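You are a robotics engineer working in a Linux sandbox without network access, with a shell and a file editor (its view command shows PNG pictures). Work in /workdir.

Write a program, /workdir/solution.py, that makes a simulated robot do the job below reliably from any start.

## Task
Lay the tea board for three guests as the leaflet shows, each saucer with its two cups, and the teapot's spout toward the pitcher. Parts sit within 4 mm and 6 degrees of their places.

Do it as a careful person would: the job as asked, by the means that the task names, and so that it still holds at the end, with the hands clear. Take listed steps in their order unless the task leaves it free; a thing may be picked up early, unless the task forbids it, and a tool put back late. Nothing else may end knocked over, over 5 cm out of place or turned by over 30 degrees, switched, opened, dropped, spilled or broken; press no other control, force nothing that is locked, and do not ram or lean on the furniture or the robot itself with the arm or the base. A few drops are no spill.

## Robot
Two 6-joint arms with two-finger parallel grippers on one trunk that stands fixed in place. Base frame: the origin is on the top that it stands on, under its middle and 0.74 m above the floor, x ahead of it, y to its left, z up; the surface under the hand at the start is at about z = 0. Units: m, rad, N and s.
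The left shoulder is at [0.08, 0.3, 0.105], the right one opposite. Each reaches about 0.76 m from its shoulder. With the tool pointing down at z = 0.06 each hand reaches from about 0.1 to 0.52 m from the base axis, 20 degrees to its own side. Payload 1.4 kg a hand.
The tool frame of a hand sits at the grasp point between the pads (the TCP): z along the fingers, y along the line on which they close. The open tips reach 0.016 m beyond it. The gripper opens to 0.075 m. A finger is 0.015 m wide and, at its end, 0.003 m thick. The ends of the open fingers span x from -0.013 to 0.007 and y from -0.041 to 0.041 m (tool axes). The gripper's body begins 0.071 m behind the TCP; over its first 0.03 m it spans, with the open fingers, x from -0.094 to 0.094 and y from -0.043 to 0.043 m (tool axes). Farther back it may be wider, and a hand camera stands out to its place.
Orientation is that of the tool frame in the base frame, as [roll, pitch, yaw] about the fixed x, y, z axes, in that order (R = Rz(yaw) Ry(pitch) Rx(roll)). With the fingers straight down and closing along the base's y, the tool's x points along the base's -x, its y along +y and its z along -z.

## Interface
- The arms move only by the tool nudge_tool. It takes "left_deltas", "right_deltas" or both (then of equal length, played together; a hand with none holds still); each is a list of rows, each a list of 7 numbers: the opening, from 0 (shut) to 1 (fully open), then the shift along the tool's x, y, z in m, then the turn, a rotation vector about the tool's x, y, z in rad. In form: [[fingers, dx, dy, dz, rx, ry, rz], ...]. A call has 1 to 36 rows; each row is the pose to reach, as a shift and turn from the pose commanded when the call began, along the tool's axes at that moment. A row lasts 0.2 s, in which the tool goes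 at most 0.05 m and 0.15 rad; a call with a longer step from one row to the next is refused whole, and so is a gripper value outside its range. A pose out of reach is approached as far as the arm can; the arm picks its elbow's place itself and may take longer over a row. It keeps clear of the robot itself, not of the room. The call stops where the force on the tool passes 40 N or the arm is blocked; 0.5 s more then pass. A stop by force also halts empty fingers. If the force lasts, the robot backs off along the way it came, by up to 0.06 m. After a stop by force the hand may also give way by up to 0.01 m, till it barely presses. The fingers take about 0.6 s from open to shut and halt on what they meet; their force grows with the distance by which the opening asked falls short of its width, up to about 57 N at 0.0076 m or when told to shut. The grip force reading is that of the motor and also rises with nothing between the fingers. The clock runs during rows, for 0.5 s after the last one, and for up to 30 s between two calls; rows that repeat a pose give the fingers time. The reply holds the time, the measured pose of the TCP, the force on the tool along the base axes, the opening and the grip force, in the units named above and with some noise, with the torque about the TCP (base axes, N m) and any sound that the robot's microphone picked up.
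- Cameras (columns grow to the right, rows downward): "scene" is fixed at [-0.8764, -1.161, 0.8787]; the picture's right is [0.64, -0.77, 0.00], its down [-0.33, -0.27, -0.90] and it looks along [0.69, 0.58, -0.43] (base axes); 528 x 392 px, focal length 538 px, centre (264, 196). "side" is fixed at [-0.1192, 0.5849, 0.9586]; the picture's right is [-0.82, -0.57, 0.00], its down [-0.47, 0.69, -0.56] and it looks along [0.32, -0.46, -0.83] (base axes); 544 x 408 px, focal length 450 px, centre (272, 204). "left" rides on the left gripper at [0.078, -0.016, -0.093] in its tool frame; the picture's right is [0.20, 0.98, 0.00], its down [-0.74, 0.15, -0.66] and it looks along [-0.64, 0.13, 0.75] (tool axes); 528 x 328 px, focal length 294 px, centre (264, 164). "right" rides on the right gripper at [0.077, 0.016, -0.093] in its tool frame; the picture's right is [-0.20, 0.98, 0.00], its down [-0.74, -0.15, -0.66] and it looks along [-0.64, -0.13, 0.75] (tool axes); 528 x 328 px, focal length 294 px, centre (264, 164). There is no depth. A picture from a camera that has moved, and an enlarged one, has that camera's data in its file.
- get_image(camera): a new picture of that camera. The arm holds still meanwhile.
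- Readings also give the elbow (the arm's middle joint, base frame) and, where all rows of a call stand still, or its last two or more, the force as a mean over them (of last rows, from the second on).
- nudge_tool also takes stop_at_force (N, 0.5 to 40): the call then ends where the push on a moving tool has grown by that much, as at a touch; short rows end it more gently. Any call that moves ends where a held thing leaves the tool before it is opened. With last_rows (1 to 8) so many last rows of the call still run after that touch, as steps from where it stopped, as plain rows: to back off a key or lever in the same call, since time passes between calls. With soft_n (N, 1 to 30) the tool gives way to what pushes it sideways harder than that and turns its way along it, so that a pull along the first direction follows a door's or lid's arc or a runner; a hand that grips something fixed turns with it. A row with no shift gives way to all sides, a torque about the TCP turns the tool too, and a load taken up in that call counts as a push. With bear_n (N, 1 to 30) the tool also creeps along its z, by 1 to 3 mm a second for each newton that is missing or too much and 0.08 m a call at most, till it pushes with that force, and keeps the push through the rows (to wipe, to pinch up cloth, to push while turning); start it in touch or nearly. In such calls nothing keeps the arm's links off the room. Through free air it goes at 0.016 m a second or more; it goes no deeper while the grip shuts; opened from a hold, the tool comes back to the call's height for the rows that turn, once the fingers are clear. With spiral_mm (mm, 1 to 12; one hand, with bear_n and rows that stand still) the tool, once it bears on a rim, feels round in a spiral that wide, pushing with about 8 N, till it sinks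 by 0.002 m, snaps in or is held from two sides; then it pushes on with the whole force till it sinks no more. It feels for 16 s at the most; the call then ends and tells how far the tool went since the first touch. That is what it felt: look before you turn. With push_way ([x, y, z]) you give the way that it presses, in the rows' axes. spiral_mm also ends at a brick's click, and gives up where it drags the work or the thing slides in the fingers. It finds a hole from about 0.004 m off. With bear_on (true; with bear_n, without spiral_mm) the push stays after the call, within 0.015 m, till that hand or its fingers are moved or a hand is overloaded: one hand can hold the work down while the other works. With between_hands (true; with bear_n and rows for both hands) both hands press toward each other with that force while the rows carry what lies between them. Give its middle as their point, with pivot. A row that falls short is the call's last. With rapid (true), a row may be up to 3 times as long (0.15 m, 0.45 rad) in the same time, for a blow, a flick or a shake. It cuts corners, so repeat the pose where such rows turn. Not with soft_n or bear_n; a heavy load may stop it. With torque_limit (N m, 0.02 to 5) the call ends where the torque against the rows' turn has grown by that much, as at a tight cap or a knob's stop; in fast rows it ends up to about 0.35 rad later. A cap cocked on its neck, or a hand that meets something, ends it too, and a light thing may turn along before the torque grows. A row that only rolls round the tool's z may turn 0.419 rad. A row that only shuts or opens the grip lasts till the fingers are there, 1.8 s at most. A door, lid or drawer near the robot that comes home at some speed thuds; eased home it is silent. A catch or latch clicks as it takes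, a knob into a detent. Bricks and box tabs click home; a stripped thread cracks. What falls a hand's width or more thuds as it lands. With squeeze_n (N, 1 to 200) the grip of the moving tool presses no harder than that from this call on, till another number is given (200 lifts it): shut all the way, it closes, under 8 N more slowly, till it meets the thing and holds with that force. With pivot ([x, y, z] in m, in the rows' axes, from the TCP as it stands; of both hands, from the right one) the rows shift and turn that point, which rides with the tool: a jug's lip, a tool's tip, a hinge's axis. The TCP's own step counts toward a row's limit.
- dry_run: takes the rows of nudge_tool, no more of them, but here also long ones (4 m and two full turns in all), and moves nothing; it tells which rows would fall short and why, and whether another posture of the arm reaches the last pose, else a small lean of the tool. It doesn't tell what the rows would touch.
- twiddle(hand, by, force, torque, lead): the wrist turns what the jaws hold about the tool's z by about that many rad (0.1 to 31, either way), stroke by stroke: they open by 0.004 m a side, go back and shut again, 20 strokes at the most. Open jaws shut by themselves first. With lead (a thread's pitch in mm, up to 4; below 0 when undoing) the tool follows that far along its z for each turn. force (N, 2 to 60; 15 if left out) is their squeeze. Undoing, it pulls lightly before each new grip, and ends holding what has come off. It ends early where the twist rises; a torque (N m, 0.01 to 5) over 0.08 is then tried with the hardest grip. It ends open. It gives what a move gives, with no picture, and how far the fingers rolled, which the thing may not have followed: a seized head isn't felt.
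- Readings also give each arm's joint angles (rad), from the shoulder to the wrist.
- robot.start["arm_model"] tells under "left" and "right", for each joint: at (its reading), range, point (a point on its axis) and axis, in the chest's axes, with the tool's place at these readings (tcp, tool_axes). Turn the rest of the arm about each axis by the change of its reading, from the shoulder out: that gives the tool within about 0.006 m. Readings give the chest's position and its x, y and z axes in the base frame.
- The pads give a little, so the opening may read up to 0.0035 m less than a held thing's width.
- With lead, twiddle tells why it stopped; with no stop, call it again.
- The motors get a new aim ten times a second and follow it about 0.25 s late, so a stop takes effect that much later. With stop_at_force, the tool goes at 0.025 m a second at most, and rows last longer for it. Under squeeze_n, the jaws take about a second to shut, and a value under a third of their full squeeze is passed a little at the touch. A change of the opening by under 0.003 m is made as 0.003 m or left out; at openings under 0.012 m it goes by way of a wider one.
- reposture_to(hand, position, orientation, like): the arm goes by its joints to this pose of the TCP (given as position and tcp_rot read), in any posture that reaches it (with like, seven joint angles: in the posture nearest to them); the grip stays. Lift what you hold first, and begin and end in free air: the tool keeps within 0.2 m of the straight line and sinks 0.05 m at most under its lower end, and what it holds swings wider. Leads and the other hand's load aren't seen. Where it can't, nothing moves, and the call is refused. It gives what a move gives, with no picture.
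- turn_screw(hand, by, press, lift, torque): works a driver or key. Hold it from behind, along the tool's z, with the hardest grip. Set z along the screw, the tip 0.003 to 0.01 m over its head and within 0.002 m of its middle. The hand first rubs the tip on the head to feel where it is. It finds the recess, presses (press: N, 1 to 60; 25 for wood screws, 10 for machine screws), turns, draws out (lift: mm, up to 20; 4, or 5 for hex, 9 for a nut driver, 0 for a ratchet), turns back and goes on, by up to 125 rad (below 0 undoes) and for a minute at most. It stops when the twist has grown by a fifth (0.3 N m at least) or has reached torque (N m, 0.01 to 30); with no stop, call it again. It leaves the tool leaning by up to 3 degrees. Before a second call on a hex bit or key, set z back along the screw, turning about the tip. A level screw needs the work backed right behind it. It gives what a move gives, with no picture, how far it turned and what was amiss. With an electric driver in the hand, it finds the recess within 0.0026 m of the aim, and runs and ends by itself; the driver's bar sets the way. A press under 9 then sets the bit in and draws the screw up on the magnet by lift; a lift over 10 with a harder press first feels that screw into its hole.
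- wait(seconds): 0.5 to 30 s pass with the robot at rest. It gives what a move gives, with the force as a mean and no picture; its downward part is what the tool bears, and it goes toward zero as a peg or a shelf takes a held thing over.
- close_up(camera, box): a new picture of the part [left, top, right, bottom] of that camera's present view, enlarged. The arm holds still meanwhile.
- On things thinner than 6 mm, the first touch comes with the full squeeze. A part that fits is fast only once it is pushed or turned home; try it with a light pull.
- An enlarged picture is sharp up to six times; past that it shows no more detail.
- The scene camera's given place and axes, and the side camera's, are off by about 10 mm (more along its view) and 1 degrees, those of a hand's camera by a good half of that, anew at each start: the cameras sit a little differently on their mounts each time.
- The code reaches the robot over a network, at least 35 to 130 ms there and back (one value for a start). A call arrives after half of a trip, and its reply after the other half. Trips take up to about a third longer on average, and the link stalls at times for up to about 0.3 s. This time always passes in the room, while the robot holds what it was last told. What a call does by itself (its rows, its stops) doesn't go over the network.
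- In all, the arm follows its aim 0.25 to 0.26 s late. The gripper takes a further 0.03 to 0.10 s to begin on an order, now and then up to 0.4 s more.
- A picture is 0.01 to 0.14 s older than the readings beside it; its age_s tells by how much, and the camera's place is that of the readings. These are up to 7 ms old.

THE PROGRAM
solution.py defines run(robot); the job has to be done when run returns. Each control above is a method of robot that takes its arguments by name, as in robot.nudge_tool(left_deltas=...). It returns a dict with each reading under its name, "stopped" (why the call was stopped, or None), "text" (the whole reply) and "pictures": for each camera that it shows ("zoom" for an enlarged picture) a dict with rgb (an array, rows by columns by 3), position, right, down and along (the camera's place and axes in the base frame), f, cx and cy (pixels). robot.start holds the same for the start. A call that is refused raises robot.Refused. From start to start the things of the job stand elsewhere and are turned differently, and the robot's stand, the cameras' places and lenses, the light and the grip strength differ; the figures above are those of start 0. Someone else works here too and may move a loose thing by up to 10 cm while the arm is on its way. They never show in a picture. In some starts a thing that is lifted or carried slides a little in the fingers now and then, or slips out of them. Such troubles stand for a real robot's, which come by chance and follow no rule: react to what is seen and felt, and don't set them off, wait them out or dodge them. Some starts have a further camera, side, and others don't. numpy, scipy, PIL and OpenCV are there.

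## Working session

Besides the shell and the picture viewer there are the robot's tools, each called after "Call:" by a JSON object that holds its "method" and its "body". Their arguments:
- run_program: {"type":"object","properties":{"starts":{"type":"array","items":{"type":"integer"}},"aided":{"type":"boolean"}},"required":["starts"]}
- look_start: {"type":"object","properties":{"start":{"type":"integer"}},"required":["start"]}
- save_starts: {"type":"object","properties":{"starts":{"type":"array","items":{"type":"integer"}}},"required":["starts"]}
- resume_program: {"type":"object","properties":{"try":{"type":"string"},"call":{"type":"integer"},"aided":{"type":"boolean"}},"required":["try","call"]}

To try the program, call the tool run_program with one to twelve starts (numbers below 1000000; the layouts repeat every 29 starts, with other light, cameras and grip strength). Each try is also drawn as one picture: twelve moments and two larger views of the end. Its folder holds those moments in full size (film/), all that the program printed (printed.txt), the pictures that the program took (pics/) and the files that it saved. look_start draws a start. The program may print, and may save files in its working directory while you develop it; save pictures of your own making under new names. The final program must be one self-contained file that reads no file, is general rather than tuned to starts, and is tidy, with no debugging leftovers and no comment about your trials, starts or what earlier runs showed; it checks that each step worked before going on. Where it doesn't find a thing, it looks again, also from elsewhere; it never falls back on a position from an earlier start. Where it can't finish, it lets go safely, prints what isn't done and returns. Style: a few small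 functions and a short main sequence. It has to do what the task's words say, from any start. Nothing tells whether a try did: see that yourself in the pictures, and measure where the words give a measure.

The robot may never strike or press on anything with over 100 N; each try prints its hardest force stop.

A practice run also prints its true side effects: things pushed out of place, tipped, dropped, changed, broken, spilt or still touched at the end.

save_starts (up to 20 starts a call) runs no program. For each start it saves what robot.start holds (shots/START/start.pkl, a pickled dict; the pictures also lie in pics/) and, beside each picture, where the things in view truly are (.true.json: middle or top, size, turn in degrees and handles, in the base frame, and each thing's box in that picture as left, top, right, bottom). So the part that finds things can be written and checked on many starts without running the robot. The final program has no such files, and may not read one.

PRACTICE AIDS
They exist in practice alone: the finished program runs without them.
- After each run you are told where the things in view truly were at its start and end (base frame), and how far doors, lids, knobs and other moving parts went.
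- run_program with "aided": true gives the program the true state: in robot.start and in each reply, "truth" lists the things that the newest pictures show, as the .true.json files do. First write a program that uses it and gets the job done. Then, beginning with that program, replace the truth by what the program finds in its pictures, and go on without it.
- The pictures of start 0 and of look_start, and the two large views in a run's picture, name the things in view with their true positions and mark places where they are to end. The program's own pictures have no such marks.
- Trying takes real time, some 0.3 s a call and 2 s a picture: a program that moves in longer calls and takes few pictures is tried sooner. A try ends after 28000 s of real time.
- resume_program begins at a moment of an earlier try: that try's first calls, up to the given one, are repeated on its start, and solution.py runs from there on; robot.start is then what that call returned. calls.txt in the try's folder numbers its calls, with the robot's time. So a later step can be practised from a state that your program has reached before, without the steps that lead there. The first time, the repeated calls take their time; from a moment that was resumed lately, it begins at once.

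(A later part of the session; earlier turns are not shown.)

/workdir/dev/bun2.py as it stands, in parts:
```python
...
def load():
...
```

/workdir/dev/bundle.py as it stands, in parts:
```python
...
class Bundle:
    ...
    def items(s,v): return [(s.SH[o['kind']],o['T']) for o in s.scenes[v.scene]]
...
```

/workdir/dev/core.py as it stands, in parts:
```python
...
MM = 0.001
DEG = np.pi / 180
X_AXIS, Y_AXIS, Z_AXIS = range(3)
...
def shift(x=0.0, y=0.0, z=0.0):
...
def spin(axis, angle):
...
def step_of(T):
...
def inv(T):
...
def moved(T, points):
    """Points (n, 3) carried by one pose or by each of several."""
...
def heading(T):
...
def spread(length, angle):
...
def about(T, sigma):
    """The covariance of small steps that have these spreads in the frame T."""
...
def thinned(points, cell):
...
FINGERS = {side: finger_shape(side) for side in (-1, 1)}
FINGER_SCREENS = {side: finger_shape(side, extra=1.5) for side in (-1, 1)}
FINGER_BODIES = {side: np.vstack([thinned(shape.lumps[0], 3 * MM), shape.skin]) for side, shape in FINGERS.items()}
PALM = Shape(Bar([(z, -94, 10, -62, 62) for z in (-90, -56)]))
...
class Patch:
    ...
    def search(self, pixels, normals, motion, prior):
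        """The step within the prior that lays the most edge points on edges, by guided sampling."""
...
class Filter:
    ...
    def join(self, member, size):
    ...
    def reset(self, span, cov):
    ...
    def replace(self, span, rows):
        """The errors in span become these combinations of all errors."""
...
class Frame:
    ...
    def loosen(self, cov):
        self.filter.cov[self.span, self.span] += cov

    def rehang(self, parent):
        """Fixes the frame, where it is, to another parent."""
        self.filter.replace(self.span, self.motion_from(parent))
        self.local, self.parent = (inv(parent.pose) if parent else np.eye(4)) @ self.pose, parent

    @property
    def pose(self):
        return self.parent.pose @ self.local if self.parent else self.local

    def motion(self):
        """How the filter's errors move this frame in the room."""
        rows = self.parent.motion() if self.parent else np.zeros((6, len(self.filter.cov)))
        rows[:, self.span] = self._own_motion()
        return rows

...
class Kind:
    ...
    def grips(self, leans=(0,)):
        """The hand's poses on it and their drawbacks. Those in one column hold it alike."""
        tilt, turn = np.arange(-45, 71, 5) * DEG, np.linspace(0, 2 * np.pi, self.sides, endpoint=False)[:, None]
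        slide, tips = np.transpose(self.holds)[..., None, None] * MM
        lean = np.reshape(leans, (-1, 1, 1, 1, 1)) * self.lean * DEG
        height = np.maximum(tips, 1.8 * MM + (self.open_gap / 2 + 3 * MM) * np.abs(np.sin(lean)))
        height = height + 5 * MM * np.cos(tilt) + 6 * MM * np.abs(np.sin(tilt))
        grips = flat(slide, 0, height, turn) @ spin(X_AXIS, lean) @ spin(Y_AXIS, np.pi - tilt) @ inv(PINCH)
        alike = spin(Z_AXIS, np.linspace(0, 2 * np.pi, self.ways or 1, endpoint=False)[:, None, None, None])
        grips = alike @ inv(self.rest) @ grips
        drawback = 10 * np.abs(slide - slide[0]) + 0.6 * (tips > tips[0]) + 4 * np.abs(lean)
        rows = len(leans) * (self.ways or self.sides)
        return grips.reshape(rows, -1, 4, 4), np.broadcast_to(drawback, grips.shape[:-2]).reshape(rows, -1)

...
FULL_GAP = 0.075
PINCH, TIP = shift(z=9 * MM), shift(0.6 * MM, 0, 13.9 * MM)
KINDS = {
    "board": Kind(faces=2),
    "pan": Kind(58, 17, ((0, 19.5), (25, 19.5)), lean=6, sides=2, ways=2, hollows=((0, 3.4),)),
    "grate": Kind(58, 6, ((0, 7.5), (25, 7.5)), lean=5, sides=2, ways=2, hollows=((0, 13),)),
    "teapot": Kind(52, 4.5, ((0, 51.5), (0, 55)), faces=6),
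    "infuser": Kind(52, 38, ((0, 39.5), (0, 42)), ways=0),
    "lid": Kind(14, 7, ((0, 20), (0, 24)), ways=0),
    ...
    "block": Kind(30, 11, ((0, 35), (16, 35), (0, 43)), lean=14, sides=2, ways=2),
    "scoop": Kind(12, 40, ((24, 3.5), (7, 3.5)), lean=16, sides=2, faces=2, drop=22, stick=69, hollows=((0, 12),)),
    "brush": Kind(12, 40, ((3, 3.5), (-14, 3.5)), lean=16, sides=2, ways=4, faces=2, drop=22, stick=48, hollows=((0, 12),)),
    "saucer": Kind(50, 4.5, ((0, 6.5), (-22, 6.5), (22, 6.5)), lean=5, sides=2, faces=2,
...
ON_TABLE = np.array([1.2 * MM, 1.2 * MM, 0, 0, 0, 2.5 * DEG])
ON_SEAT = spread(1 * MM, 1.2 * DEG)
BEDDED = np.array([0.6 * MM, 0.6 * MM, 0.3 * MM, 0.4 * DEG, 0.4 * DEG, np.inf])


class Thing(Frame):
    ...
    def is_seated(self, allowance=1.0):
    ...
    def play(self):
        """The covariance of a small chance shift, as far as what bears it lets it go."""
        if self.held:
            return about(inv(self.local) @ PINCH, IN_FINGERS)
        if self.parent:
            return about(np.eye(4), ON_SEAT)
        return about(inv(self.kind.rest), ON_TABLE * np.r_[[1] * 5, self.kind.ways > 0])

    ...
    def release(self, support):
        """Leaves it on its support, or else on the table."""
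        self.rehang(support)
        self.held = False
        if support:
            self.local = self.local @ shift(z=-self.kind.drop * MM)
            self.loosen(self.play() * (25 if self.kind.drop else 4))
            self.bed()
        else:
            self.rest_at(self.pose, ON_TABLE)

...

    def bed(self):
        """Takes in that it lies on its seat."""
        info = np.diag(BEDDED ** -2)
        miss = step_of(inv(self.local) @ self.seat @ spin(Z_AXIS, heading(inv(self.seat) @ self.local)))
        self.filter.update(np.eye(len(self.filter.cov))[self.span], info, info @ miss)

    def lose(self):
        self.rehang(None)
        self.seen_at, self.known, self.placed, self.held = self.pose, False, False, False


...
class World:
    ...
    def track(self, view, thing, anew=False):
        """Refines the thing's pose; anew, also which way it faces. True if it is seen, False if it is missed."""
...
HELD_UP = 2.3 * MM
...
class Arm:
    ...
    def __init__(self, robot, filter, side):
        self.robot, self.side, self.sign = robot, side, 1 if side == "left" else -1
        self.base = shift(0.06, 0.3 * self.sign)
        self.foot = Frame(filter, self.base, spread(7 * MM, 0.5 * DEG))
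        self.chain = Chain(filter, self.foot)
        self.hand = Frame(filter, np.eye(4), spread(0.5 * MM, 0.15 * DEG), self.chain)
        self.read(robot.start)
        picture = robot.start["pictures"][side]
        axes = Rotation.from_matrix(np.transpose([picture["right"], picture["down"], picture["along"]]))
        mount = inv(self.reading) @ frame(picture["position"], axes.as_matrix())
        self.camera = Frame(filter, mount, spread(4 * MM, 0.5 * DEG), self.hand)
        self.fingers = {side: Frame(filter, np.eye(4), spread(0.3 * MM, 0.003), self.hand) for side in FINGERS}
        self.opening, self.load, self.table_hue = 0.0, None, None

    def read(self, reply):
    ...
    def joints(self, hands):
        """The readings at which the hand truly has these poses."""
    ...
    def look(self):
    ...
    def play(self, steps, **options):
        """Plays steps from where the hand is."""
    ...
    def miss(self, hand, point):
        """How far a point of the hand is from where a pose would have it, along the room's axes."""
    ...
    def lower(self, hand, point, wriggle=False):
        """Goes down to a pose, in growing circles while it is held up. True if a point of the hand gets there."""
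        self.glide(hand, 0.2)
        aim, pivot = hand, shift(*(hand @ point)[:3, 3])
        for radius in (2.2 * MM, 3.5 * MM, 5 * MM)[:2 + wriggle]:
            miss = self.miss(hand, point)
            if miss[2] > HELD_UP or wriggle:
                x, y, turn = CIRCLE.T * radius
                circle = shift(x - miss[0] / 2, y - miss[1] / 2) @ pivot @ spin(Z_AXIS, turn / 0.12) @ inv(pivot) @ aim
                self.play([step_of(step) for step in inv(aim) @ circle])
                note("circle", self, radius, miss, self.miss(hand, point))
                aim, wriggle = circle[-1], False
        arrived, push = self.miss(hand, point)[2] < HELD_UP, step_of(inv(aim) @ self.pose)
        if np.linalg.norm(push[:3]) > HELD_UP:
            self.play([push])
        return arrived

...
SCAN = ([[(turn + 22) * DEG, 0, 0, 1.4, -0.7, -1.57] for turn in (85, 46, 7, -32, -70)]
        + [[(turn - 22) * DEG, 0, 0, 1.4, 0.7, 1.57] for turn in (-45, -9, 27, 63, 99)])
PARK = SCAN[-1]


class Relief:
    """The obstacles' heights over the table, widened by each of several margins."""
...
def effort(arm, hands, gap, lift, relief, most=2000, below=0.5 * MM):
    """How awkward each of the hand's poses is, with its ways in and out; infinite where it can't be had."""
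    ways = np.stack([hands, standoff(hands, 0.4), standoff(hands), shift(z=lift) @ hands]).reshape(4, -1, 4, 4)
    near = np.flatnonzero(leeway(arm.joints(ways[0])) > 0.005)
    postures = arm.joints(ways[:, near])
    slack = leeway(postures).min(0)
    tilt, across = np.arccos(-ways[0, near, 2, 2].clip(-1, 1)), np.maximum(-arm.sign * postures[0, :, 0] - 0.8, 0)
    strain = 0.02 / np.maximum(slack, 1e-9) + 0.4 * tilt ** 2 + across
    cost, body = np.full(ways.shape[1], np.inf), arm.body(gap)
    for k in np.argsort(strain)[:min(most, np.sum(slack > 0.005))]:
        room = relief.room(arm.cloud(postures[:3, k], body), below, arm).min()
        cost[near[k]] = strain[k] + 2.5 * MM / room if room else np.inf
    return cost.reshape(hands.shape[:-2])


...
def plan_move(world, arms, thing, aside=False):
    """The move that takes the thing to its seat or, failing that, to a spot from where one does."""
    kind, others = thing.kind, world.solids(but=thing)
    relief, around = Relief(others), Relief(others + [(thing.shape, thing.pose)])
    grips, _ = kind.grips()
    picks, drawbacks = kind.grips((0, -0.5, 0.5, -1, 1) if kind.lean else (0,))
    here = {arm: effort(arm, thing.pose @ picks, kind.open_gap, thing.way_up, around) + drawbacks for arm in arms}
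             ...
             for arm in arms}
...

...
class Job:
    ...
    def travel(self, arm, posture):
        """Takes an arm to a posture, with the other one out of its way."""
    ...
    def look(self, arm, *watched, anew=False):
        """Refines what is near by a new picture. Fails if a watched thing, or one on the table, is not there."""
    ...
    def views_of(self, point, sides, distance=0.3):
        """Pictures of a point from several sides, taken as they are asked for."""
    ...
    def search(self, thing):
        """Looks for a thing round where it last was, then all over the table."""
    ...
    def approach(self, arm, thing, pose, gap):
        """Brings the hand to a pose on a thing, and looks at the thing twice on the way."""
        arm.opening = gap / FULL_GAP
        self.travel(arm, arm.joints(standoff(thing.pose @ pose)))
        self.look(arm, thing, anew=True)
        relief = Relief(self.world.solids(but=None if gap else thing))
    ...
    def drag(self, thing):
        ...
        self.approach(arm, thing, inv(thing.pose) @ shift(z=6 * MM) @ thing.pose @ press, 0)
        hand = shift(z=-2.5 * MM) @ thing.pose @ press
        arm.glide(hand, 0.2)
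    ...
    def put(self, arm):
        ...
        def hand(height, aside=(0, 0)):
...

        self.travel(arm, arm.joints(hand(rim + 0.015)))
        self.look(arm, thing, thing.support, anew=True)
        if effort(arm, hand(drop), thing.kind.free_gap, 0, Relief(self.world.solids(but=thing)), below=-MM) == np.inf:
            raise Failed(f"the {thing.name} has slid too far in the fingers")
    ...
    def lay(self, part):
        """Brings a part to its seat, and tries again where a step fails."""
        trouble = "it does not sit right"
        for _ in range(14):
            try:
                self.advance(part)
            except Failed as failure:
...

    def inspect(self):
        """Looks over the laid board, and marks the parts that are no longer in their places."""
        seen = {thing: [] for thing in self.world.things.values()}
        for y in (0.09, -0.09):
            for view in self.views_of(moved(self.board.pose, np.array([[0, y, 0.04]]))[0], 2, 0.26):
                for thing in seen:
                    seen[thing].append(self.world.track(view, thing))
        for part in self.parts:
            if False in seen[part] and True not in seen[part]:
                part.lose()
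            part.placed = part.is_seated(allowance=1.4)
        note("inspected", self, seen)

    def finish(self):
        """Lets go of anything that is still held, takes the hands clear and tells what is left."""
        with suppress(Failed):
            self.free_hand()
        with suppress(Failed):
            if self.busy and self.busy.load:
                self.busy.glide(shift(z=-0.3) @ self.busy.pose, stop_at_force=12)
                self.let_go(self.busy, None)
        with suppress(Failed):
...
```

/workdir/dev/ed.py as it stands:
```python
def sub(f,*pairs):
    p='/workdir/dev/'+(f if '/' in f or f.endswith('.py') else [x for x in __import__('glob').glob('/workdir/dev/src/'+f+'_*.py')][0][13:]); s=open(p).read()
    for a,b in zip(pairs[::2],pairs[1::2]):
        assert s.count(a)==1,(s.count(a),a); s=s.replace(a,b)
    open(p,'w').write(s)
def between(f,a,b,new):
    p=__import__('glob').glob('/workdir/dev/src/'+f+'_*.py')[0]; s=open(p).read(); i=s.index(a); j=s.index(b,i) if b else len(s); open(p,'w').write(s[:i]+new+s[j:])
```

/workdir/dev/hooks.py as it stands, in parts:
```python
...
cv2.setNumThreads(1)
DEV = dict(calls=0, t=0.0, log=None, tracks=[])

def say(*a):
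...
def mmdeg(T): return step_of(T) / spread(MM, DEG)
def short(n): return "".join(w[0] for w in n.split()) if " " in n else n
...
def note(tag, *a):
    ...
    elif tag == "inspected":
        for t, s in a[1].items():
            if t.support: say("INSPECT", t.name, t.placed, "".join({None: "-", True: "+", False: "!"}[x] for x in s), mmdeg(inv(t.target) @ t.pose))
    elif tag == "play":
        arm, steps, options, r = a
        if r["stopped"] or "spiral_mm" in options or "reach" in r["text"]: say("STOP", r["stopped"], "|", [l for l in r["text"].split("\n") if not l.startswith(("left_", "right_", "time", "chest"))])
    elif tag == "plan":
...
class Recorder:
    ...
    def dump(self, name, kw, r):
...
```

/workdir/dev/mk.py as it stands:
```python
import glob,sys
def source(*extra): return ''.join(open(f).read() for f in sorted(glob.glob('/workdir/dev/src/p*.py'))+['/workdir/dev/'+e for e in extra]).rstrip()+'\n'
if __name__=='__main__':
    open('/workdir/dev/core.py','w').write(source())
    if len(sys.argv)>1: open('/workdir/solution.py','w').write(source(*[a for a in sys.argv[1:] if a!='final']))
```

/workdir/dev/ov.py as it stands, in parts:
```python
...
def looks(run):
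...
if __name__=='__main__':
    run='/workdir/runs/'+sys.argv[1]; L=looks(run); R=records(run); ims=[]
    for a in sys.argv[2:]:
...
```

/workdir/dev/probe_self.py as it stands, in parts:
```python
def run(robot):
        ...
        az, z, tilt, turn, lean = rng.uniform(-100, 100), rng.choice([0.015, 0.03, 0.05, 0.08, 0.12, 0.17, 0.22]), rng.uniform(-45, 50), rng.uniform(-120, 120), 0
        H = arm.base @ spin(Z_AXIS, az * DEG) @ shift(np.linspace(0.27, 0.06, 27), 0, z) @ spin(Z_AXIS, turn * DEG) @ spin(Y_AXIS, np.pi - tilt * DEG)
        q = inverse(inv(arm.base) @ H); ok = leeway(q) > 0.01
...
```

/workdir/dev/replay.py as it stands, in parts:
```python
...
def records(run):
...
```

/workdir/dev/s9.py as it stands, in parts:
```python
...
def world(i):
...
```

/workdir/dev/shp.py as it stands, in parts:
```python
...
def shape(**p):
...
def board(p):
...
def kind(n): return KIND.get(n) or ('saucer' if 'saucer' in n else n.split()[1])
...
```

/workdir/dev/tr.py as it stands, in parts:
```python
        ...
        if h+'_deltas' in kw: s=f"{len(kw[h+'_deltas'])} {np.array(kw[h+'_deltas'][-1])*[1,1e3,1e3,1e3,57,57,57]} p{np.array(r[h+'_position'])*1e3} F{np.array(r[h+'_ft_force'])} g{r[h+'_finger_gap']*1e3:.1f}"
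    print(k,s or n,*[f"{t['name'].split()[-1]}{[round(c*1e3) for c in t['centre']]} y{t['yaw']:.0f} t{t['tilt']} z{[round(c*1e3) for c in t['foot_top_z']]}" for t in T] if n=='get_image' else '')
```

```bash
cd /workdir/dev; python - <<'EOF'
s=open('probe_self.py').read()
s=s.replace("H = arm.base @ spin(Z_AXIS, az * DEG) @ shift(np.linspace(0.27, 0.06, 27), 0, z) @ spin(Z_AXIS, turn * DEG)","H = spin(Z_AXIS, az * 0.6 * DEG) @ shift(np.linspace(0.27, 0.06, 27), 0, z) @ spin(Z_AXIS, (turn - az * 0.6 - 70) * DEG)").replace("< 500","< 300")
open('probe_self2.py','w').write(s)
EOF
python mk.py probe_self2.py
```

```text
(no output)
```

Call:
{"method": "run_program", "body": {"starts": [2], "aided": true}}

```text
start 2: the program ran to its end; ended at 97 s after 321 calls; force stops 0; side effects: none; picture: runs/025_start2/film.png
truly, at the start (base frame, m): drip pan middle [0.144, -0.135, 0.015], turned -8.0 degrees; bamboo grate middle [0.369, -0.164, 0.009], turned -94.0 degrees; clay teapot middle [0.463, -0.182, 0.031], turned -82.0 degrees; teapot infuser middle [0.669, -0.2, 0.024], turned -128.0 degrees; clay lid middle [0.23, -0.399, 0.016], turned -66.0 degrees; sharing pitcher middle [0.553, -0.124, 0.033], turned -79.0 degrees; copper strainer middle [0.411, -0.334, 0.01], turned -142.0 degrees; tool block middle [0.268, -0.226, 0.025], turned -41.0 degrees; bamboo scoop middle [0.542, 0.17, 0.006], turned -2.0 degrees; pot brush middle [0.542, 0.017, 0.006], turned 170.0 degrees; green oblong saucer middle [0.176, 0.178, 0.008], turned 112.0 degrees; green tasting cup middle [0.457, 0.386, 0.015], turned -27.0 degrees; green aroma cup middle [0.38, 0.399, 0.025], turned 38.0 degrees; white oblong saucer middle [0.117, 0.425, 0.008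], turned 7.0 degrees; white tasting cup middle [0.322, 0.487, 0.015], turned 143.0 degrees; white aroma cup middle [0.279, 0.392, 0.025], turned -84.0 degrees
truly, at the end (base frame, m): drip pan middle [0.144, -0.135, 0.015], turned -8.0 degrees; bamboo grate middle [0.369, -0.164, 0.009], turned -94.0 degrees; clay teapot middle [0.463, -0.182, 0.031], turned -82.0 degrees; teapot infuser middle [0.669, -0.2, 0.024], turned -128.0 degrees; clay lid middle [0.23, -0.399, 0.016], turned -66.0 degrees; sharing pitcher middle [0.553, -0.124, 0.033], turned -79.0 degrees; copper strainer middle [0.411, -0.334, 0.01], turned -142.0 degrees; tool block middle [0.268, -0.226, 0.025], turned -41.0 degrees; bamboo scoop middle [0.542, 0.17, 0.006], turned -2.0 degrees; pot brush middle [0.542, 0.017, 0.006], turned 170.0 degrees; green oblong saucer middle [0.176, 0.178, 0.008], turned 112.0 degrees; green tasting cup middle [0.457, 0.386, 0.015], turned -27.0 degrees; green aroma cup middle [0.38, 0.399, 0.025], turned 38.0 degrees; white oblong saucer middle [0.117, 0.425, 0.008], turned 7.0 degrees; white tasting cup middle [0.322, 0.487, 0.015], turned 143.0 degrees; white aroma cup middle [0.279, 0.392, 0.025], turned -84.0 degrees
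```

```bash
cd /workdir/dev; python mk.py hooks.py; cat > u2.py <<'EOF'
from core import *
import pickle,re
from scipy.optimize import differential_evolution
np.set_printoptions(precision=0,suppress=True,linewidth=200)
D=pickle.load(open('../runs/024_start2/self.pkl','rb'))+pickle.load(open('../runs/025_start2/self.pkl','rb')); base=shift(0.06,0.3)
BAD=[];FREE=[]
for P,t,_ in D:
    m=re.search(r"row (\d+): the arm would meet the robot's body",t)
    k=int(m[1])-1 if m else len(P)
    if 'joint' in t: continue
    FREE+=list(P[6:k])
    if m: BAD.append(P[k])
BAD=np.array(BAD);FREE=np.array(FREE)
pickle.dump((BAD,FREE),open('selfb.pkl','wb'))
def gap(T,x,c):
    x=x.reshape(-1,5)
    X=np.concatenate([moved(T,x[:,:3]),moved(T,x[:,:3]*[1,-1,1])],1)-c; r=np.tile(x[:,3],2); top=np.tile(x[:,4],2)
    return (np.sqrt(X[...,0]**2+X[...,1]**2+np.maximum(X[...,2]-top,0)**2)-r).min(1)
for name,c,other in (('foot',[.06,.3,0],[0,0,0]),('pole',[0,0,0],[.06,.3,0])):
  near=lambda T:T[np.linalg.norm(T[:,:2,3]-c[:2],axis=1)<np.linalg.norm(T[:,:2,3]-other[:2],axis=1)]
  B,F=near(BAD),near(FREE); print(name,len(B),len(F), 'TCP r pct',np.percentile(np.linalg.norm(B[:,:2,3]-c[:2],axis=1),[5,50,90,100])*1e3)
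  for n in (1,2):
    def f(x):
        a,b=gap(B,x,c),gap(F[::3],x,c)
        return np.maximum(a,0).mean()+np.maximum(-b,0).mean()*2
    r=differential_evolution(f,[(-.15,.12),(0,.06),(-.25,.02),(0.03,.25),(0,.4)]*n,seed=0,maxiter=200,popsize=10,tol=1e-4)
    a,b=gap(B,r.x,c),gap(F,r.x,c)
    print(r.x.reshape(-1,5)*1e3,'bad gap pct',np.percentile(a,[5,50,90,97,100])*1e3,'free forbidden',(b<0).mean().round(2),(b<-.02).mean().round(3))
EOF
OMP_NUM_THREADS=1 python u2.py
```

```text
foot 368 8942 TCP r pct [ 84. 131. 173. 246.]
[[ -1.   0. -91. 158.  81.]] bad gap pct [-51. -14.   5.  13.  49.] free forbidden 0.09 0.027
[[  92.   13. -105.   75.  111.]
 [ -21.    0.  -60.  158.   58.]] bad gap pct [-39. -15.   2.   9.  51.] free forbidden 0.08 0.016
pole 229 6264 TCP r pct [ 60. 100. 165. 238.]
[[-18.   0. -97. 126. 118.]] bad gap pct [-60. -19.  11.  52. 112.] free forbidden 0.09 0.024
[[  54.   18. -167.   44.  279.]
 [ -34.    0.  -58.  124.   73.]] bad gap pct [-48. -19.   4.  43. 108.] free forbidden 0.08 0.015
```

```bash
cd /workdir/dev; grep -n -A12 "PLACED blue tasting" ../runs/022_start1/log.txt | grep see | tr ' ' '\n' | tr '\n' ' ' | cut -c1-3000; echo; sed -n '/PLAN pan/,/PLACED pan/p' ../runs/022_start2/log.txt | cut -c1-220;  python tr.py 022_start2 42 66 pan | cut -c1-170;  python tr.py 022_start2 240 248 scoop | cut -c1-170
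```

```text
230-      see board:466/0.89/0.6/4 pan:93/0.84/0.1/2 grate:317/0.88/0.6/10 teapot:144/0.84/0.9/1 infuser:24/0.94/0.1/1 lid:24/0.91/1.0/0 block:103/0.82/0.9/1 scoop:66/0.91/0.3/3 brush:66/0.90/0.3/2 gs:147/0.90/0.9/1 ws:125/0.88/0.9/7 wac:147/0.59/0.9/9 gtc:100/0.92/1.0/2 wtc:142/0.86/1.0/4 231-      see board:764/0.81/0.6/1 pan:58/0.89/0.1/4 grate:151/0.90/0.6/1 teapot:108/0.89/0.9/1 infuser:33/0.80/0.0/1 lid:24/0.76/0.9/0 pitcher:61/0.88/0.5/1 strainer:83/0.85/0.8/1 block:51/0.83/0.9/1 scoop:29/0.82/0.5/1 brush:37/0.91/0.5/2 gs:230/0.90/1.0/5 ws:219/0.90/1.0/6 bs:79/0.96/1.0/2 gac:98/0.65/0.9/8 wac:83/0.80/1.0/1<W2.5:0.75/3[ 0.1 -1.1 -1.3 -1.7  1.  -0.1]> bac:65/0.81/1.0/1 gtc:157/0.90/1.0/1 wtc:129/0.89/1.0/1 232-      see board:511/0.83/0.5/7 pan:31/0.96/0.1/3 grate:95/0.82/0.6/2<W2.5:0.72/5[ 4.5 -1.8  3.5  0.4 -0.4  0.8]> pitcher:39/0.93/0.8/2 strainer:186/0.93/0.7/1 ws:88/0.69/0.6/7 bs:132/0.83/0.9/8<W2.5:0.69/6[ 0.4 -0.9  3.5 -7.   5.  -0.2]> bac:60/0.64/0.7/8 wtc:104/0.96/0.9/1 btc:97/0.89/1.0/4<W2.5:0.75/9[-0.4  1.7  0.9  3.4 -5.9 -0.3]> 233-      see board:386/0.87/0.4/2 grate:113/0.85/0.4/14 teapot:72/0.95/1.0/10 lid:40/0.95/1.0/4 pitcher:43/0.90/0.5/4 strainer:111/0.89/0.7/1 gs:40/0.86/0.8/3 ws:132/0.73/0.7/7 bs:103/0.74/0.9/5 wac:132/0.65/0.6/10 bac:33/0.77/1.0/3 wtc:162/0.90/0.7/1 btc:104/0.87/1.0/3 

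[40 61s] PLAN pan 1.4 left tilt 10 10 at [ 134.5 -136.9    0. ] 
      see board:397/0.78/0.9/9<W2.5:0.70/38[ 9.2  3.8  2.6 -0.1  0.5  0.6]> pan:404/0.82/0.7/12 grate:234/0.90/0.9/2 block:83/0.94/1.0/5
      see board:320/0.82/0.8/7 pan:437/0.83/0.8/1<W2.5:0.79/16[-3.4 -0.4  0.7 -0.  -0.2  0.1]> grate:150/0.91/0.9/1 block:34/1.00/1.0/4
[49 105s] grasp [-0.  -0.8  0.3  0.1 -0.  -0.4]
      see board:591/0.88/0.9/3<W2.5:0.88/25[-0.4 -5.3  1.7 -0.8 -0.  -0. ]> scoop:164/0.99/1.0/10 pan:446/0.86/0.7/8 brush:93/0.99/0.8/5
      see board:550/0.91/1.0/9 scoop:121/1.00/1.0/8 pan:450/0.85/0.7/0 brush:93/0.98/0.8/4
[56 116s] lower [ 0.5 -0.6 19.6 -0.1 -0.  -0. ] F [-1.2  0.  -1.3] gap 57.8
[58 119s]    circle 2.2 [-0.3  0.6  1.9] [ 0.6 -1.4  0.4 -0.5  0.4 -0.4] F [ 4.4 -2.5  0.3]
[61 124s]    circle 2.2 [ 0.2 -0.1  7.5] [ 0.2 -0.4  7.4 -0.3 -0.4  0.3] F [ 3.1 -2.3 14.3]
[62 127s]    circle 3.5 [ 0.2 -0.4  7.4] [ 0.3  0.   7.4 -0.1 -0.7  0.4] F [ 3.2 -1.6 16.1]
[63 128s] release [ 1.  -2.   7.5 -0.6 -0.7  0.2] F [-1.5  0.1  1.8] gap 57.8
      see board:690/0.90/0.7/9 scoop:202/0.96/1.0/3 pan:379/0.91/0.8/3 brush:72/0.91/0.9/1
[66 130s] PLACED pan [-0.3  0.6  0.1 -0.2  0.1  0.2]
42 1 [ 1.  20.2 -9.8  4.2  0.3  0.9 -0.5] p[ 119.6 -130.6   91.4] F[-0.2  1.3  1.3] g73.7
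43 get_image pan[144, -135, 15] y-8 t0 z[0, 30]
44 2 [  1.  -10.4   4.7  -2.5   0.3   0.   -0.3] p[ 127.7 -127.1   92.2] F[ 0.3 -4.6  0.7] g73.7
45 3 [ 1.  -8.6 -0.5 33.2  0.3 -0.3  0.5] p[ 139.9 -129.5   64.1] F[-1.8  4.5 -0.5] g73.7
46 get_image pan[144, -135, 15] y-8 t0 z[0, 30]
47 4 [ 1.  -6.5 -0.2 26.9  0.1  0.2  0.2] p[ 149.8 -131.    36.4] F[-1.3  5.1 -0.5] g73.7
48 1 [ 1.   1.6 -1.1 -1.8 -0.3 -0.   0.1] p[ 148.6 -133.5   38.2] F[-0.6  4.2 -1.7] g73.7
49 1 [ 1.   1.8  1.3  0.1 -0.5  0.  -0.1] p[ 146.4 -132.8   38. ] F[ 0.1 -1.2  1. ] g73.7
50 2 [0. 0. 0. 0. 0. 0. 0.] p[ 147.  -132.    36.6] F[0.5 0.6 0.5] g57.8
51 2 [  0.   -2.6   0.1 -14.8   0.    0.   -0. ] p[ 147.  -132.    51.3] F[-0.5  0.5 -2.5] g57.8
52 20 [   0.  -230.7  293.8   17.3   14.     0.1   79.5] p[418.2 125.   71.5] F[-0.2  0.6  0.8] g57.8
53 get_image pan[417, 124, 60] y-89 t1 z[43, 76]
54 2 [ 0.   2.8 -0.6 15.3  0.1 -1.   1. ] p[416.6 125.7  53.1] F[ 3.  -1.4  0.2] g57.8
55 get_image pan[416, 125, 41] y-90 t1 z[25, 57]
56 1 [ 0.  -0.7  1.  -2.3 -0.3 -0.2  0.1] p[418.  125.1  54.9] F[-1.2  0.  -1.3] g57.8
57 2 [ 0.   1.7 -0.5  6.9  0.   0.1 -0. ] p[417.2 126.4  49.6] F[ 0.3 -0.8  0.1] g57.8
58 10 [ 0.  -0.3  0.1  0.1 -0.  -0.   0. ] p[418.2 124.7  48. ] F[ 4.4 -2.5  0.3] g57.8
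59 2 [ 0.   1.1  0.   5.8 -0.  -0.  -0. ] p[417.9 124.5  43.6] F[ 2.2 -1.  -0.1] g57.8
60 3 [ 0.   1.7 -0.   9.5  0.  -0.   0. ] p[417.8 124.7  41.3] F[-0.1  0.2 12.6] g57.8
61 10 [ 0.   0.1 -0.1 -0.   0.  -0.   0. ] p[417.8 124.5  41.2] F[ 3.1 -2.3 14.3] g57.8
62 10 [ 0.   0.2 -0.1 -0.   0.  -0.   0. ] p[417.7 124.9  41.1] F[ 3.2 -1.6 16.1] g57.8
63 1 [ 0.  -1.5  0.2 -7.2 -0.7 -0.1 -0.3] p[417.8 124.7  42.1] F[-1.5  0.1  1.8] g57.8
64 2 [1. 0. 0. 0. 0. 0. 0.] p[423.5 123.9  43.3] F[ 1.5 -1.3  4.4] g71.5
65 5 [  1.   11.3   0.8 -59.6   0.    0.   -0. ] p[419.2 147.   96. ] F[-0.5 -0.1 -1.5] g71.7
66 get_image pan[418, 125, 23] y-90 t0 z[8, 38]
240 3 [  0.3 -17.8  -2.   32.5  -0.4   0.5  -0.5] p[541.  172.9  42.6] F[-1.7  0.4  1. ] g23.0
241 get_image scoop[542, 170, 6] y-2 t90 z[0, 12]
242 4 [ 0.3 -9.8 -1.5 26.9 -0.9  0.2 -0.3] p[541.7 164.9  16.8] F[-5.7  1.9  3.5] g23.0
243 2 [ 0.3 -1.5 -1.2  0.6  0.4 -0.8  0.3] p[541.8 165.1  17. ] F[3.7 2.7 4.8] g23.0
244 2 [ 0.3 -1.4 -1.1  0.7  0.3 -1.   0.4] p[541.7 164.8  16.9] F[3.9 4.  5.5] g23.0
245 2 [0. 0. 0. 0. 0. 0. 0.] p[544.3 163.5  16.5] F[-3.4  0.4  3.6] g19.2
246 2 [0.3 0.  0.  0.  0.  0.  0. ] p[544.2 163.7  17.5] F[2.2 0.9 1.2] g23.2
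247 5 [  0.3  26.7  -0.1 -56.2   0.    0.    0. ] p[547.4 174.7  71.7] F[-5.7 -0.8 -0.4] g23.2
248 2 [ 0.3 11.3  4.5  2.2  0.2  5.8  0.4] p[542.1 165.8  73.6] F[ 0.2  0.8 -0.4] g23.2
```

```bash
cd /workdir/dev; python ov.py 022_start2 46 55 66 241; ls ../runs/022_start2/film
```

```text
00_0s.png
01_28s.png
02_59s.png
03_135s.png
04_174s.png
05_215s.png
06_267s.png
07_334s.png
08_415s.png
09_576s.png
10_711s.png
11_866s.png
```

View /workdir/dev/a.png

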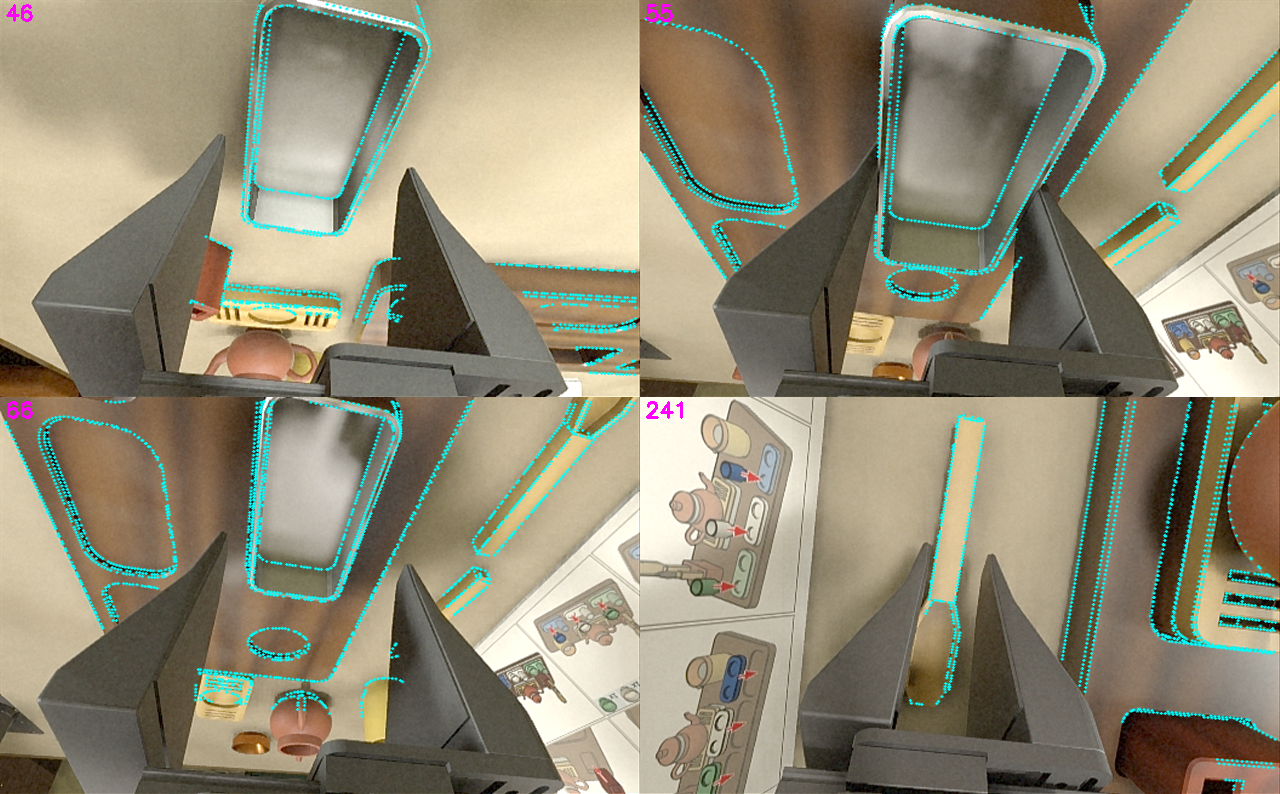

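```bash
cd /workdir/dev; cat > u3.py <<'EOF'
from ov import *
np.set_printoptions(precision=1,suppress=True,linewidth=200)
run='/workdir/runs/'+sys.argv[1]; L=looks(run); R=records(run); name=sys.argv[2].replace('_',' ')
for c in map(int,sys.argv[3:]):
    l=L[c]; H=l['camera']@inv(l['mount']); P=l['poses'][name]; B=l['poses']['board']
    tips=np.array([[x,s*(l['gap']/2+1.3*MM),13.9*MM] for s in(-1,1) for x in(-4.7*MM,6*MM)])
    T=[t for t in R[c][2].get('truth',[]) if name.split()[-1] in t['name']]
    print(c,'tips in thing',(moved(inv(P)@H,tips)*1e3).ravel(),'\n   thing in board',step_of(inv(B)@P)/spread(MM,DEG),'board z',B[2,3]*1e3,'true',[np.array(t['foot_top_z'])*1e3 for t in T],[np.array(t['centre'])*1e3 for t in T])
EOF
python u3.py 022_start2 pan 53 55 66;  python u3.py 022_start1 pan 48 50 62 2>&1 | tail -4; python - <<'EOF'
from ov import *
print(list(looks('/workdir/runs/022_start1'))[:8])
EOF
```

```text
53 tips in thing [  4.  -30.5  18.3  -6.5 -30.4  16.5   4.5  29.9  18.6  -6.1  30.   16.7] 
   thing in board [ 42.6  25.2  44.5   0.8   0.8 -88.9] board z 0.14875869984405074 true [array([43., 76.])] [array([417., 124.,  60.])]
55 tips in thing [  4.2 -30.5  18.2  -6.3 -30.4  16.3   4.7  29.9  18.4  -5.9  30.   16.6] 
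   thing in board [ 40.9  25.5  25.6  -0.1   0.4 -90. ] board z 0.20360411954138452 true [array([25., 57.])] [array([416., 125.,  41.])]
66 tips in thing [-16.2 -36.4  77.8 -26.8 -36.3  75.9 -15.8  37.9  79.2 -26.4  38.   77.3] 
   thing in board [ 42.6  25.3   8.1  -0.    0.2 -89.8] board z 0.2358595683376467 true [array([ 8., 38.])] [array([418., 125.,  23.])]
  File "/workdir/dev/u3.py", line 5, in <module>
    l=L[c]; H=l['camera']@inv(l['mount']); P=l['poses'][name]; B=l['poses']['board']
      ~^^^
KeyError: 48
[42, 44, 49, 51, 62, 64, 66, 73]
```

```bash
cd /workdir/dev; cat > e3.py <<'EOF'
from ed import *
F='p2b' if 'FINGER_BODIES =' in open('src/p2b_models.py').read() else 'p2'
sub(F,'FINGER_BODIES = {side: np.vstack([thinned(shape.lumps[0], 3 * MM), shape.skin]) for side, shape in FINGERS.items()}',
'''FINGER_BODIES = {side: np.vstack([shape.clouds[0] + [0, 0, 1.8 * MM], shape.skin]) for side, shape in FINGERS.items()}''')
sub('p6','height + 5 * MM * np.cos(tilt) + 6 * MM * np.abs(np.sin(tilt))','height + 6.7 * MM * np.cos(tilt) + 6 * MM * np.abs(np.sin(tilt))',
'shift(0.6 * MM, 0, 13.9 * MM)','shift(0.6 * MM, 0, 15.7 * MM)',
'((0, 19.5), (25, 19.5))','((0, 21), (25, 21))','((0, 51.5), (0, 55))','((0, 51), (0, 54))','((0, 39.5), (0, 42))','((0, 39), (0, 41))',
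'((24, 3.5), (7, 3.5))','((24, 2.5), (7, 2.5), (33, 2.5))','((3, 3.5), (-14, 3.5))','((3, 2.5), (-14, 2.5))',
'np.maximum(tips, 1.8 * MM + (','np.maximum(tips, 1.2 * MM + (',
'''ON_SEAT = spread(1 * MM, 1.2 * DEG)
BEDDED = np.array([0.6 * MM, 0.6 * MM, 0.3 * MM, 0.4 * DEG, 0.4 * DEG, np.inf])
''','''ON_SEAT = spread(1 * MM, 1.2 * DEG)
IN_SEAT = np.array([0.4 * MM, 0.4 * MM, 0.2 * MM, 0.2 * DEG, 0.2 * DEG, 1 * DEG])
''',
'return about(np.eye(4), ON_SEAT)','return about(np.eye(4), IN_SEAT if self.placed else ON_SEAT)',
'''        """Leaves it on its support, or else on the table."""
        self.rehang(support)
        self.held = False
        if support:
            self.local = self.local @ shift(z=-self.kind.drop * MM)
            self.loosen(self.play() * (25 if self.kind.drop else 4))
            self.bed()
''','''        """Leaves it on its support, or else on the table."""
        self.held = False
        if support:
            self.bed()
''')
between('p6','    def bed(self):','    def lose','''    def bed(self):
        """Takes it to lie in its seat; a round seat leaves it its turn."""
        turn = heading(inv(self.target) @ self.pose) * (self.kind.sides > 2)
        self.parent, self.local = self.support, self.seat @ spin(Z_AXIS, turn)
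        self.filter.reset(self.span, about(np.eye(4), 1.6 * IN_SEAT))

''')
sub('p7','self.opening, self.load, self.table_hue = 0.0, None, None','self.opening, self.load, self.table_hue, self.tried = 0.0, None, None, []',
'''                circle = shift(x - miss[0] / 2, y - miss[1] / 2) @ pivot @ spin(Z_AXIS, turn / 0.12) @ inv(pivot) @ aim
''','''                centre = shift(*-miss[:2] / 2, -MM * (miss[2] > HELD_UP))
                circle = shift(x, y) @ centre @ pivot @ spin(Z_AXIS, turn / 0.12) @ inv(pivot) @ aim
''',
'''            self.play([push])''','''            self.play([step_of(inv(aim) @ shift(z=1 * MM) @ self.pose)])''',
'''        arrived, push = self.miss(hand, point)[2] < HELD_UP, step_of(inv(aim) @ self.pose)
        if np.linalg.norm(push[:3]) > HELD_UP:
''','''        arrived = self.miss(hand, point)[2] < HELD_UP
        if np.linalg.norm(self.miss(aim, point)[:3]) > HELD_UP:
''')
sub('p8','''PARK = SCAN[-1]
''','''PARK = SCAN[-1]
ROBOT_ZONES = np.array([(0.06, 0.3, 0.08, 0.17), (0.06, -0.3, 0.08, 0.17), (0, 0, 0.1, 0.135)])
''',
'''    strain = 0.02 / np.maximum(slack, 1e-9) + 0.4 * tilt ** 2 + across
''','''    palms = moved(ways[:, near], np.array([[0, 0, -0.09]]))
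    cramp = np.max(ROBOT_ZONES[:, 3] - np.linalg.norm(palms - ROBOT_ZONES[:, :3], axis=-1), (0, 2), initial=0)
    strain = 0.02 / np.maximum(slack, 1e-9) + 0.4 * tilt ** 2 + across + 100 * cramp
    for tried in arm.tried:
        strain += 0.8 * np.exp(-np.sum(((ways[0, near] - tried) / [0.6, 0.6, 0.6, 0.04]) ** 2, (1, 2)))
''',
'Relief(others + [(thing.shape, thing.pose)])','Relief(others + [(thing.shape, shift(z=2 * MM) @ thing.pose)])')
sub('p9','''        arm.opening = gap / FULL_GAP
''','''        arm.opening = gap / FULL_GAP
        arm.tried.append(thing.pose @ pose)
''','''        self.travel(arm, arm.joints(hand(rim + 0.015)))
        self.look(arm, thing, thing.support, anew=True)
''','''        arm.tried.append(hand(drop))
        self.travel(arm, arm.joints(hand(rim + 0.015)))
        self.look(arm, thing, thing.support, anew=True)
''','''        trouble = "it does not sit right"
''','''        trouble = "it does not sit right"
        for arm in self.arms:
            arm.tried.clear()
''','hand = shift(z=-2.5 * MM) @ thing.pose @ press','hand = shift(z=-3.5 * MM) @ thing.pose @ press')
between('p9','    def inspect(self):','    def finish','''    def inspect(self):
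        """Looks over the laid board from several sides. A part is lost if most views show it out of its place."""
        votes = dict.fromkeys(self.parts, 0)
        for y in (0.09, -0.09):
            for view in self.views_of(moved(self.board.pose, np.array([[0, y, 0.04]]))[0], 3, 0.23):
                self.world.track(view, self.board)
                for part in self.parts:
                    part.placed = False
                    seen = self.world.track(view, part)
                    good = seen and part.is_seated(allowance=1.3)
                    note("vote", part, seen, good)
                    votes[part] += 0 if seen is None else 1 if good else -1
                    if not part.is_seated():
                        part.bed()
                    part.placed = True
        for part in self.parts:
            if votes[part] < 0:
                part.lose()
        note("inspected", self, votes)

''')
sub('hooks.py','''        for t, s in a[1].items():
            if t.support: say("INSPECT", t.name, t.placed, "".join({None: "-", True: "+", False: "!"}[x] for x in s), mmdeg(inv(t.target) @ t.pose))
''','''        say("INSPECT", *[f"{short(t.name)}:{DEV['votes'].get(t)}" for t in a[1]]); DEV["votes"] = {}
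        for t, s in a[1].items():
            if s < 0: say("LOST", t.name)
    elif tag == "vote": DEV["votes"][a[0]] = DEV["votes"].get(a[0], "") + ("." if a[1] is None else "+" if a[2] else "x" if a[1] else "!")
''','tracks=[])','tracks=[], votes={})','''if not l.startswith(("left_", "right_", "time", "chest"))])''','''if not l.startswith(("left_", "right_", "time", "chest"))][:1])''')
EOF
python e3.py && python mk.py hooks.py; grep -n "rehang" core.py; cat s10.py; OMP_NUM_THREADS=1 timeout 500 python s10.py 1 2 3 2>&1 | tail -30 | cut -c1-250
```

```text
639:    def rehang(self, parent):
848:        self.rehang(None)
from s9 import *
def go(W,A,q,out,tag):
    NOTES.clear(); t0=time.time()
    try: r=plan_route(W,A,q); m=NOTES[-1][3]; L=np.abs(np.diff(np.vstack([A.q,r]),axis=0)).max(1).sum(); ST.append((L,len(r),time.time()-t0))
    except Failed: out.append('!route:'+tag); m=1
    if m<0.012: out.append(f'tight:{tag}')
    A.q=q
for i in map(int,sys.argv[1:]):
    W,arms=world(i); t0=time.time(); out=[]; ST=[]; busy=None
    for A in arms: A.q=mirrored(A,PARK); A.gap=.075
    for t in list(W.things.values())[1:]:
        for k in range(4):
            if not t.known: break
            m=plan_move(W,arms,t); r=min(np.linalg.norm((t.pose-A.base)[:2,3]) for A in arms)
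            if m.cost==np.inf:
                try: A,p,way=plan_drag(W,arms,t); out.append(f'DRAG {t.name} {A.side[0]} {NOTES[-1][2][0]:.1f} tilt {np.arccos(-(t.pose@p)[2,2])/DEG:.0f} {way[:2,3]*1e3}'); t.local=way@t.local; continue
                except Failed: out.append(f'!{t.name}(r={r:.2f})'); break
            if m.spot is not None or m.cost>2.2 or len(sys.argv)==2: out.append(f"{short(t.name)}{'>' if m.spot is not None else ':'}{m.arm.side[0]}{m.cost:.1f}/{tilt(t.pose@m.pick)},{tilt((t.target if m.spot is None else m.spot)@m.grip)}")
            A=m.arm
            if busy not in (None,A): go(W,busy,mirrored(busy,PARK),out,'park')
            busy=A; A.gap=t.kind.open_gap; go(W,A,A.joints(standoff(t.pose@m.pick)),out,'to '+t.name)
            A.q=A.joints(shift(z=t.way_up)@t.pose@m.pick); A.gap=t.kind.width*MM; A.load=t; t.local=inv(m.grip); end=t.target if m.spot is None else m.spot
            go(W,A,A.joints(shift(z=(t.kind.depth*(m.spot is None)+15)*MM)@end@m.grip),out,'with '+t.name)
            A.load=None; A.gap=t.kind.free_gap; A.q=A.joints(standoff(shift(z=t.kind.drop*MM*(m.spot is None))@end@m.grip)); t.local=end
            if m.spot is None: break
        t.local,t.known=t.target,True
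    ST=np.array(ST); print(i,round(time.time()-t0),'s',ST.mean(0),ST.max(0),' '.join(out),flush=True)
1 27 s [1.83 2.32 0.27] [3.34 4.   1.44] scoop>l3.1/40,40 ws>r3.0/0,0
2 29 s [1.77 2.23 0.26] [2.94 3.   0.8 ] brush>r3.8/35,35 brush:l2.3/-40,50
3 31 s [2.05 2.25 0.34] [4.  4.  1.5] grate>r2.4/20,20 block>l3.8/-15,-15 scoop>l3.2/5,5 brush>l2.9/0,0 ws:l4.2/5,5
```

```bash
cd /workdir/dev; cat > e3.py <<'EOF'
from ed import *
between('p5','    def rehang','    @property\n    def pose','')
sub('p6','''        self.rehang(None)
        self.seen_at, self.known, self.placed, self.held = self.pose, False, False, False
''','''        self.seen_at = self.local = self.pose
        self.parent, self.known, self.placed, self.held = None, False, False, False
''')
EOF
python e3.py && python mk.py hooks.py; export OMP_NUM_THREADS=1 OPENBLAS_NUM_THREADS=1; (python s10.py 0 $(seq 4 15) > o1.txt 2>&1 &  python s10.py $(seq 16 28) > o2.txt 2>&1; wait); cat o1.txt o2.txt | sed 's/ s \[.*\] \[[^]]*\]//' | cut -c1-220
```

```text
0 32 pitcher>r2.3/40,40 block>r2.8/35,35 scoop>r3.8/35,35 brush>r4.1/0,0 brush:r2.2/-30,60
4 24 pitcher>l2.3/45,45 block>r2.3/0,0 scoop>l3.4/-10,-10 brush:l3.0/-15,75
5 32 block>r2.6/5,5 brush>l3.1/30,30 tight:with brush DRAG white saucer l 0.9 tilt 36 [-84.57  30.78] wtc:l2.5/-30,-30
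6 30 scoop>r3.1/20,20
7 31 DRAG strainer r 1.0 tilt 42 [-45.96 -38.57] scoop>l3.2/40,40 brush>r3.5/10,10
8 31 brush:r2.3/-25,65 gs>l2.3/5,5 ws:l2.9/10,10 bs>l2.1/5,5
9 24 scoop:l2.6/-25,65 brush>l3.4/20,20 brush:l2.3/-25,65
10 27 scoop>l3.6/-25,-25 scoop:l2.2/-25,65 brush>l3.4/-10,-10 gs>l4.0/50,50
11 26 !route:with grate scoop>r4.0/20,20
12 27 scoop:r2.4/-10,80 ws>l2.8/0,0
13 24 block>r2.3/15,15 brush>l3.3/-15,-15 gtc:l2.9/-25,-25
14 27 scoop>r4.0/45,45
15 26 block>r3.1/-5,-5 scoop>l3.6/0,0 brush>l3.4/-20,-20 brush:l2.3/-25,65 bs>r3.0/35,35
16 28 block>r3.5/-25,-25 brush>r3.8/5,5 ws>l1.8/5,5
17 28 scoop:r2.5/-25,65 tight:with green tasting cup
18 35 grate>r2.5/15,15 pitcher>r2.7/-45,-45 block:r2.6/60,60 brush:r2.4/40,-50 ws>l2.4/5,5 bs>l2.0/-5,-5
19 31 teapot>r2.8/20,20 brush>l3.5/-30,-30 ws:l2.2/-5,-5
20 29 block:l4.0/5,5 scoop:l2.4/-30,60 brush>l3.4/25,25 brush:l2.3/-25,65 ws:l2.9/20,20 bs>l3.2/-25,-25
21 30 brush:l3.3/-10,80
22 26 scoop>r3.4/-20,-20 scoop:r2.2/-25,65 brush:r2.3/-25,65
23 25 scoop:l2.7/-20,70 brush>l4.0/20,20
24 28 scoop:l2.3/-35,55 brush>l3.2/10,10
25 27 scoop>l3.1/30,30 ws>l2.2/10,10
26 25 block>r2.4/-15,-15 brush>l3.1/25,25 bs:l2.4/0,0
27 25 block>r2.4/-10,-10 bs>l2.5/5,5
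28 27 teapot>r2.8/5,5 brush>l3.3/-30,-30
```

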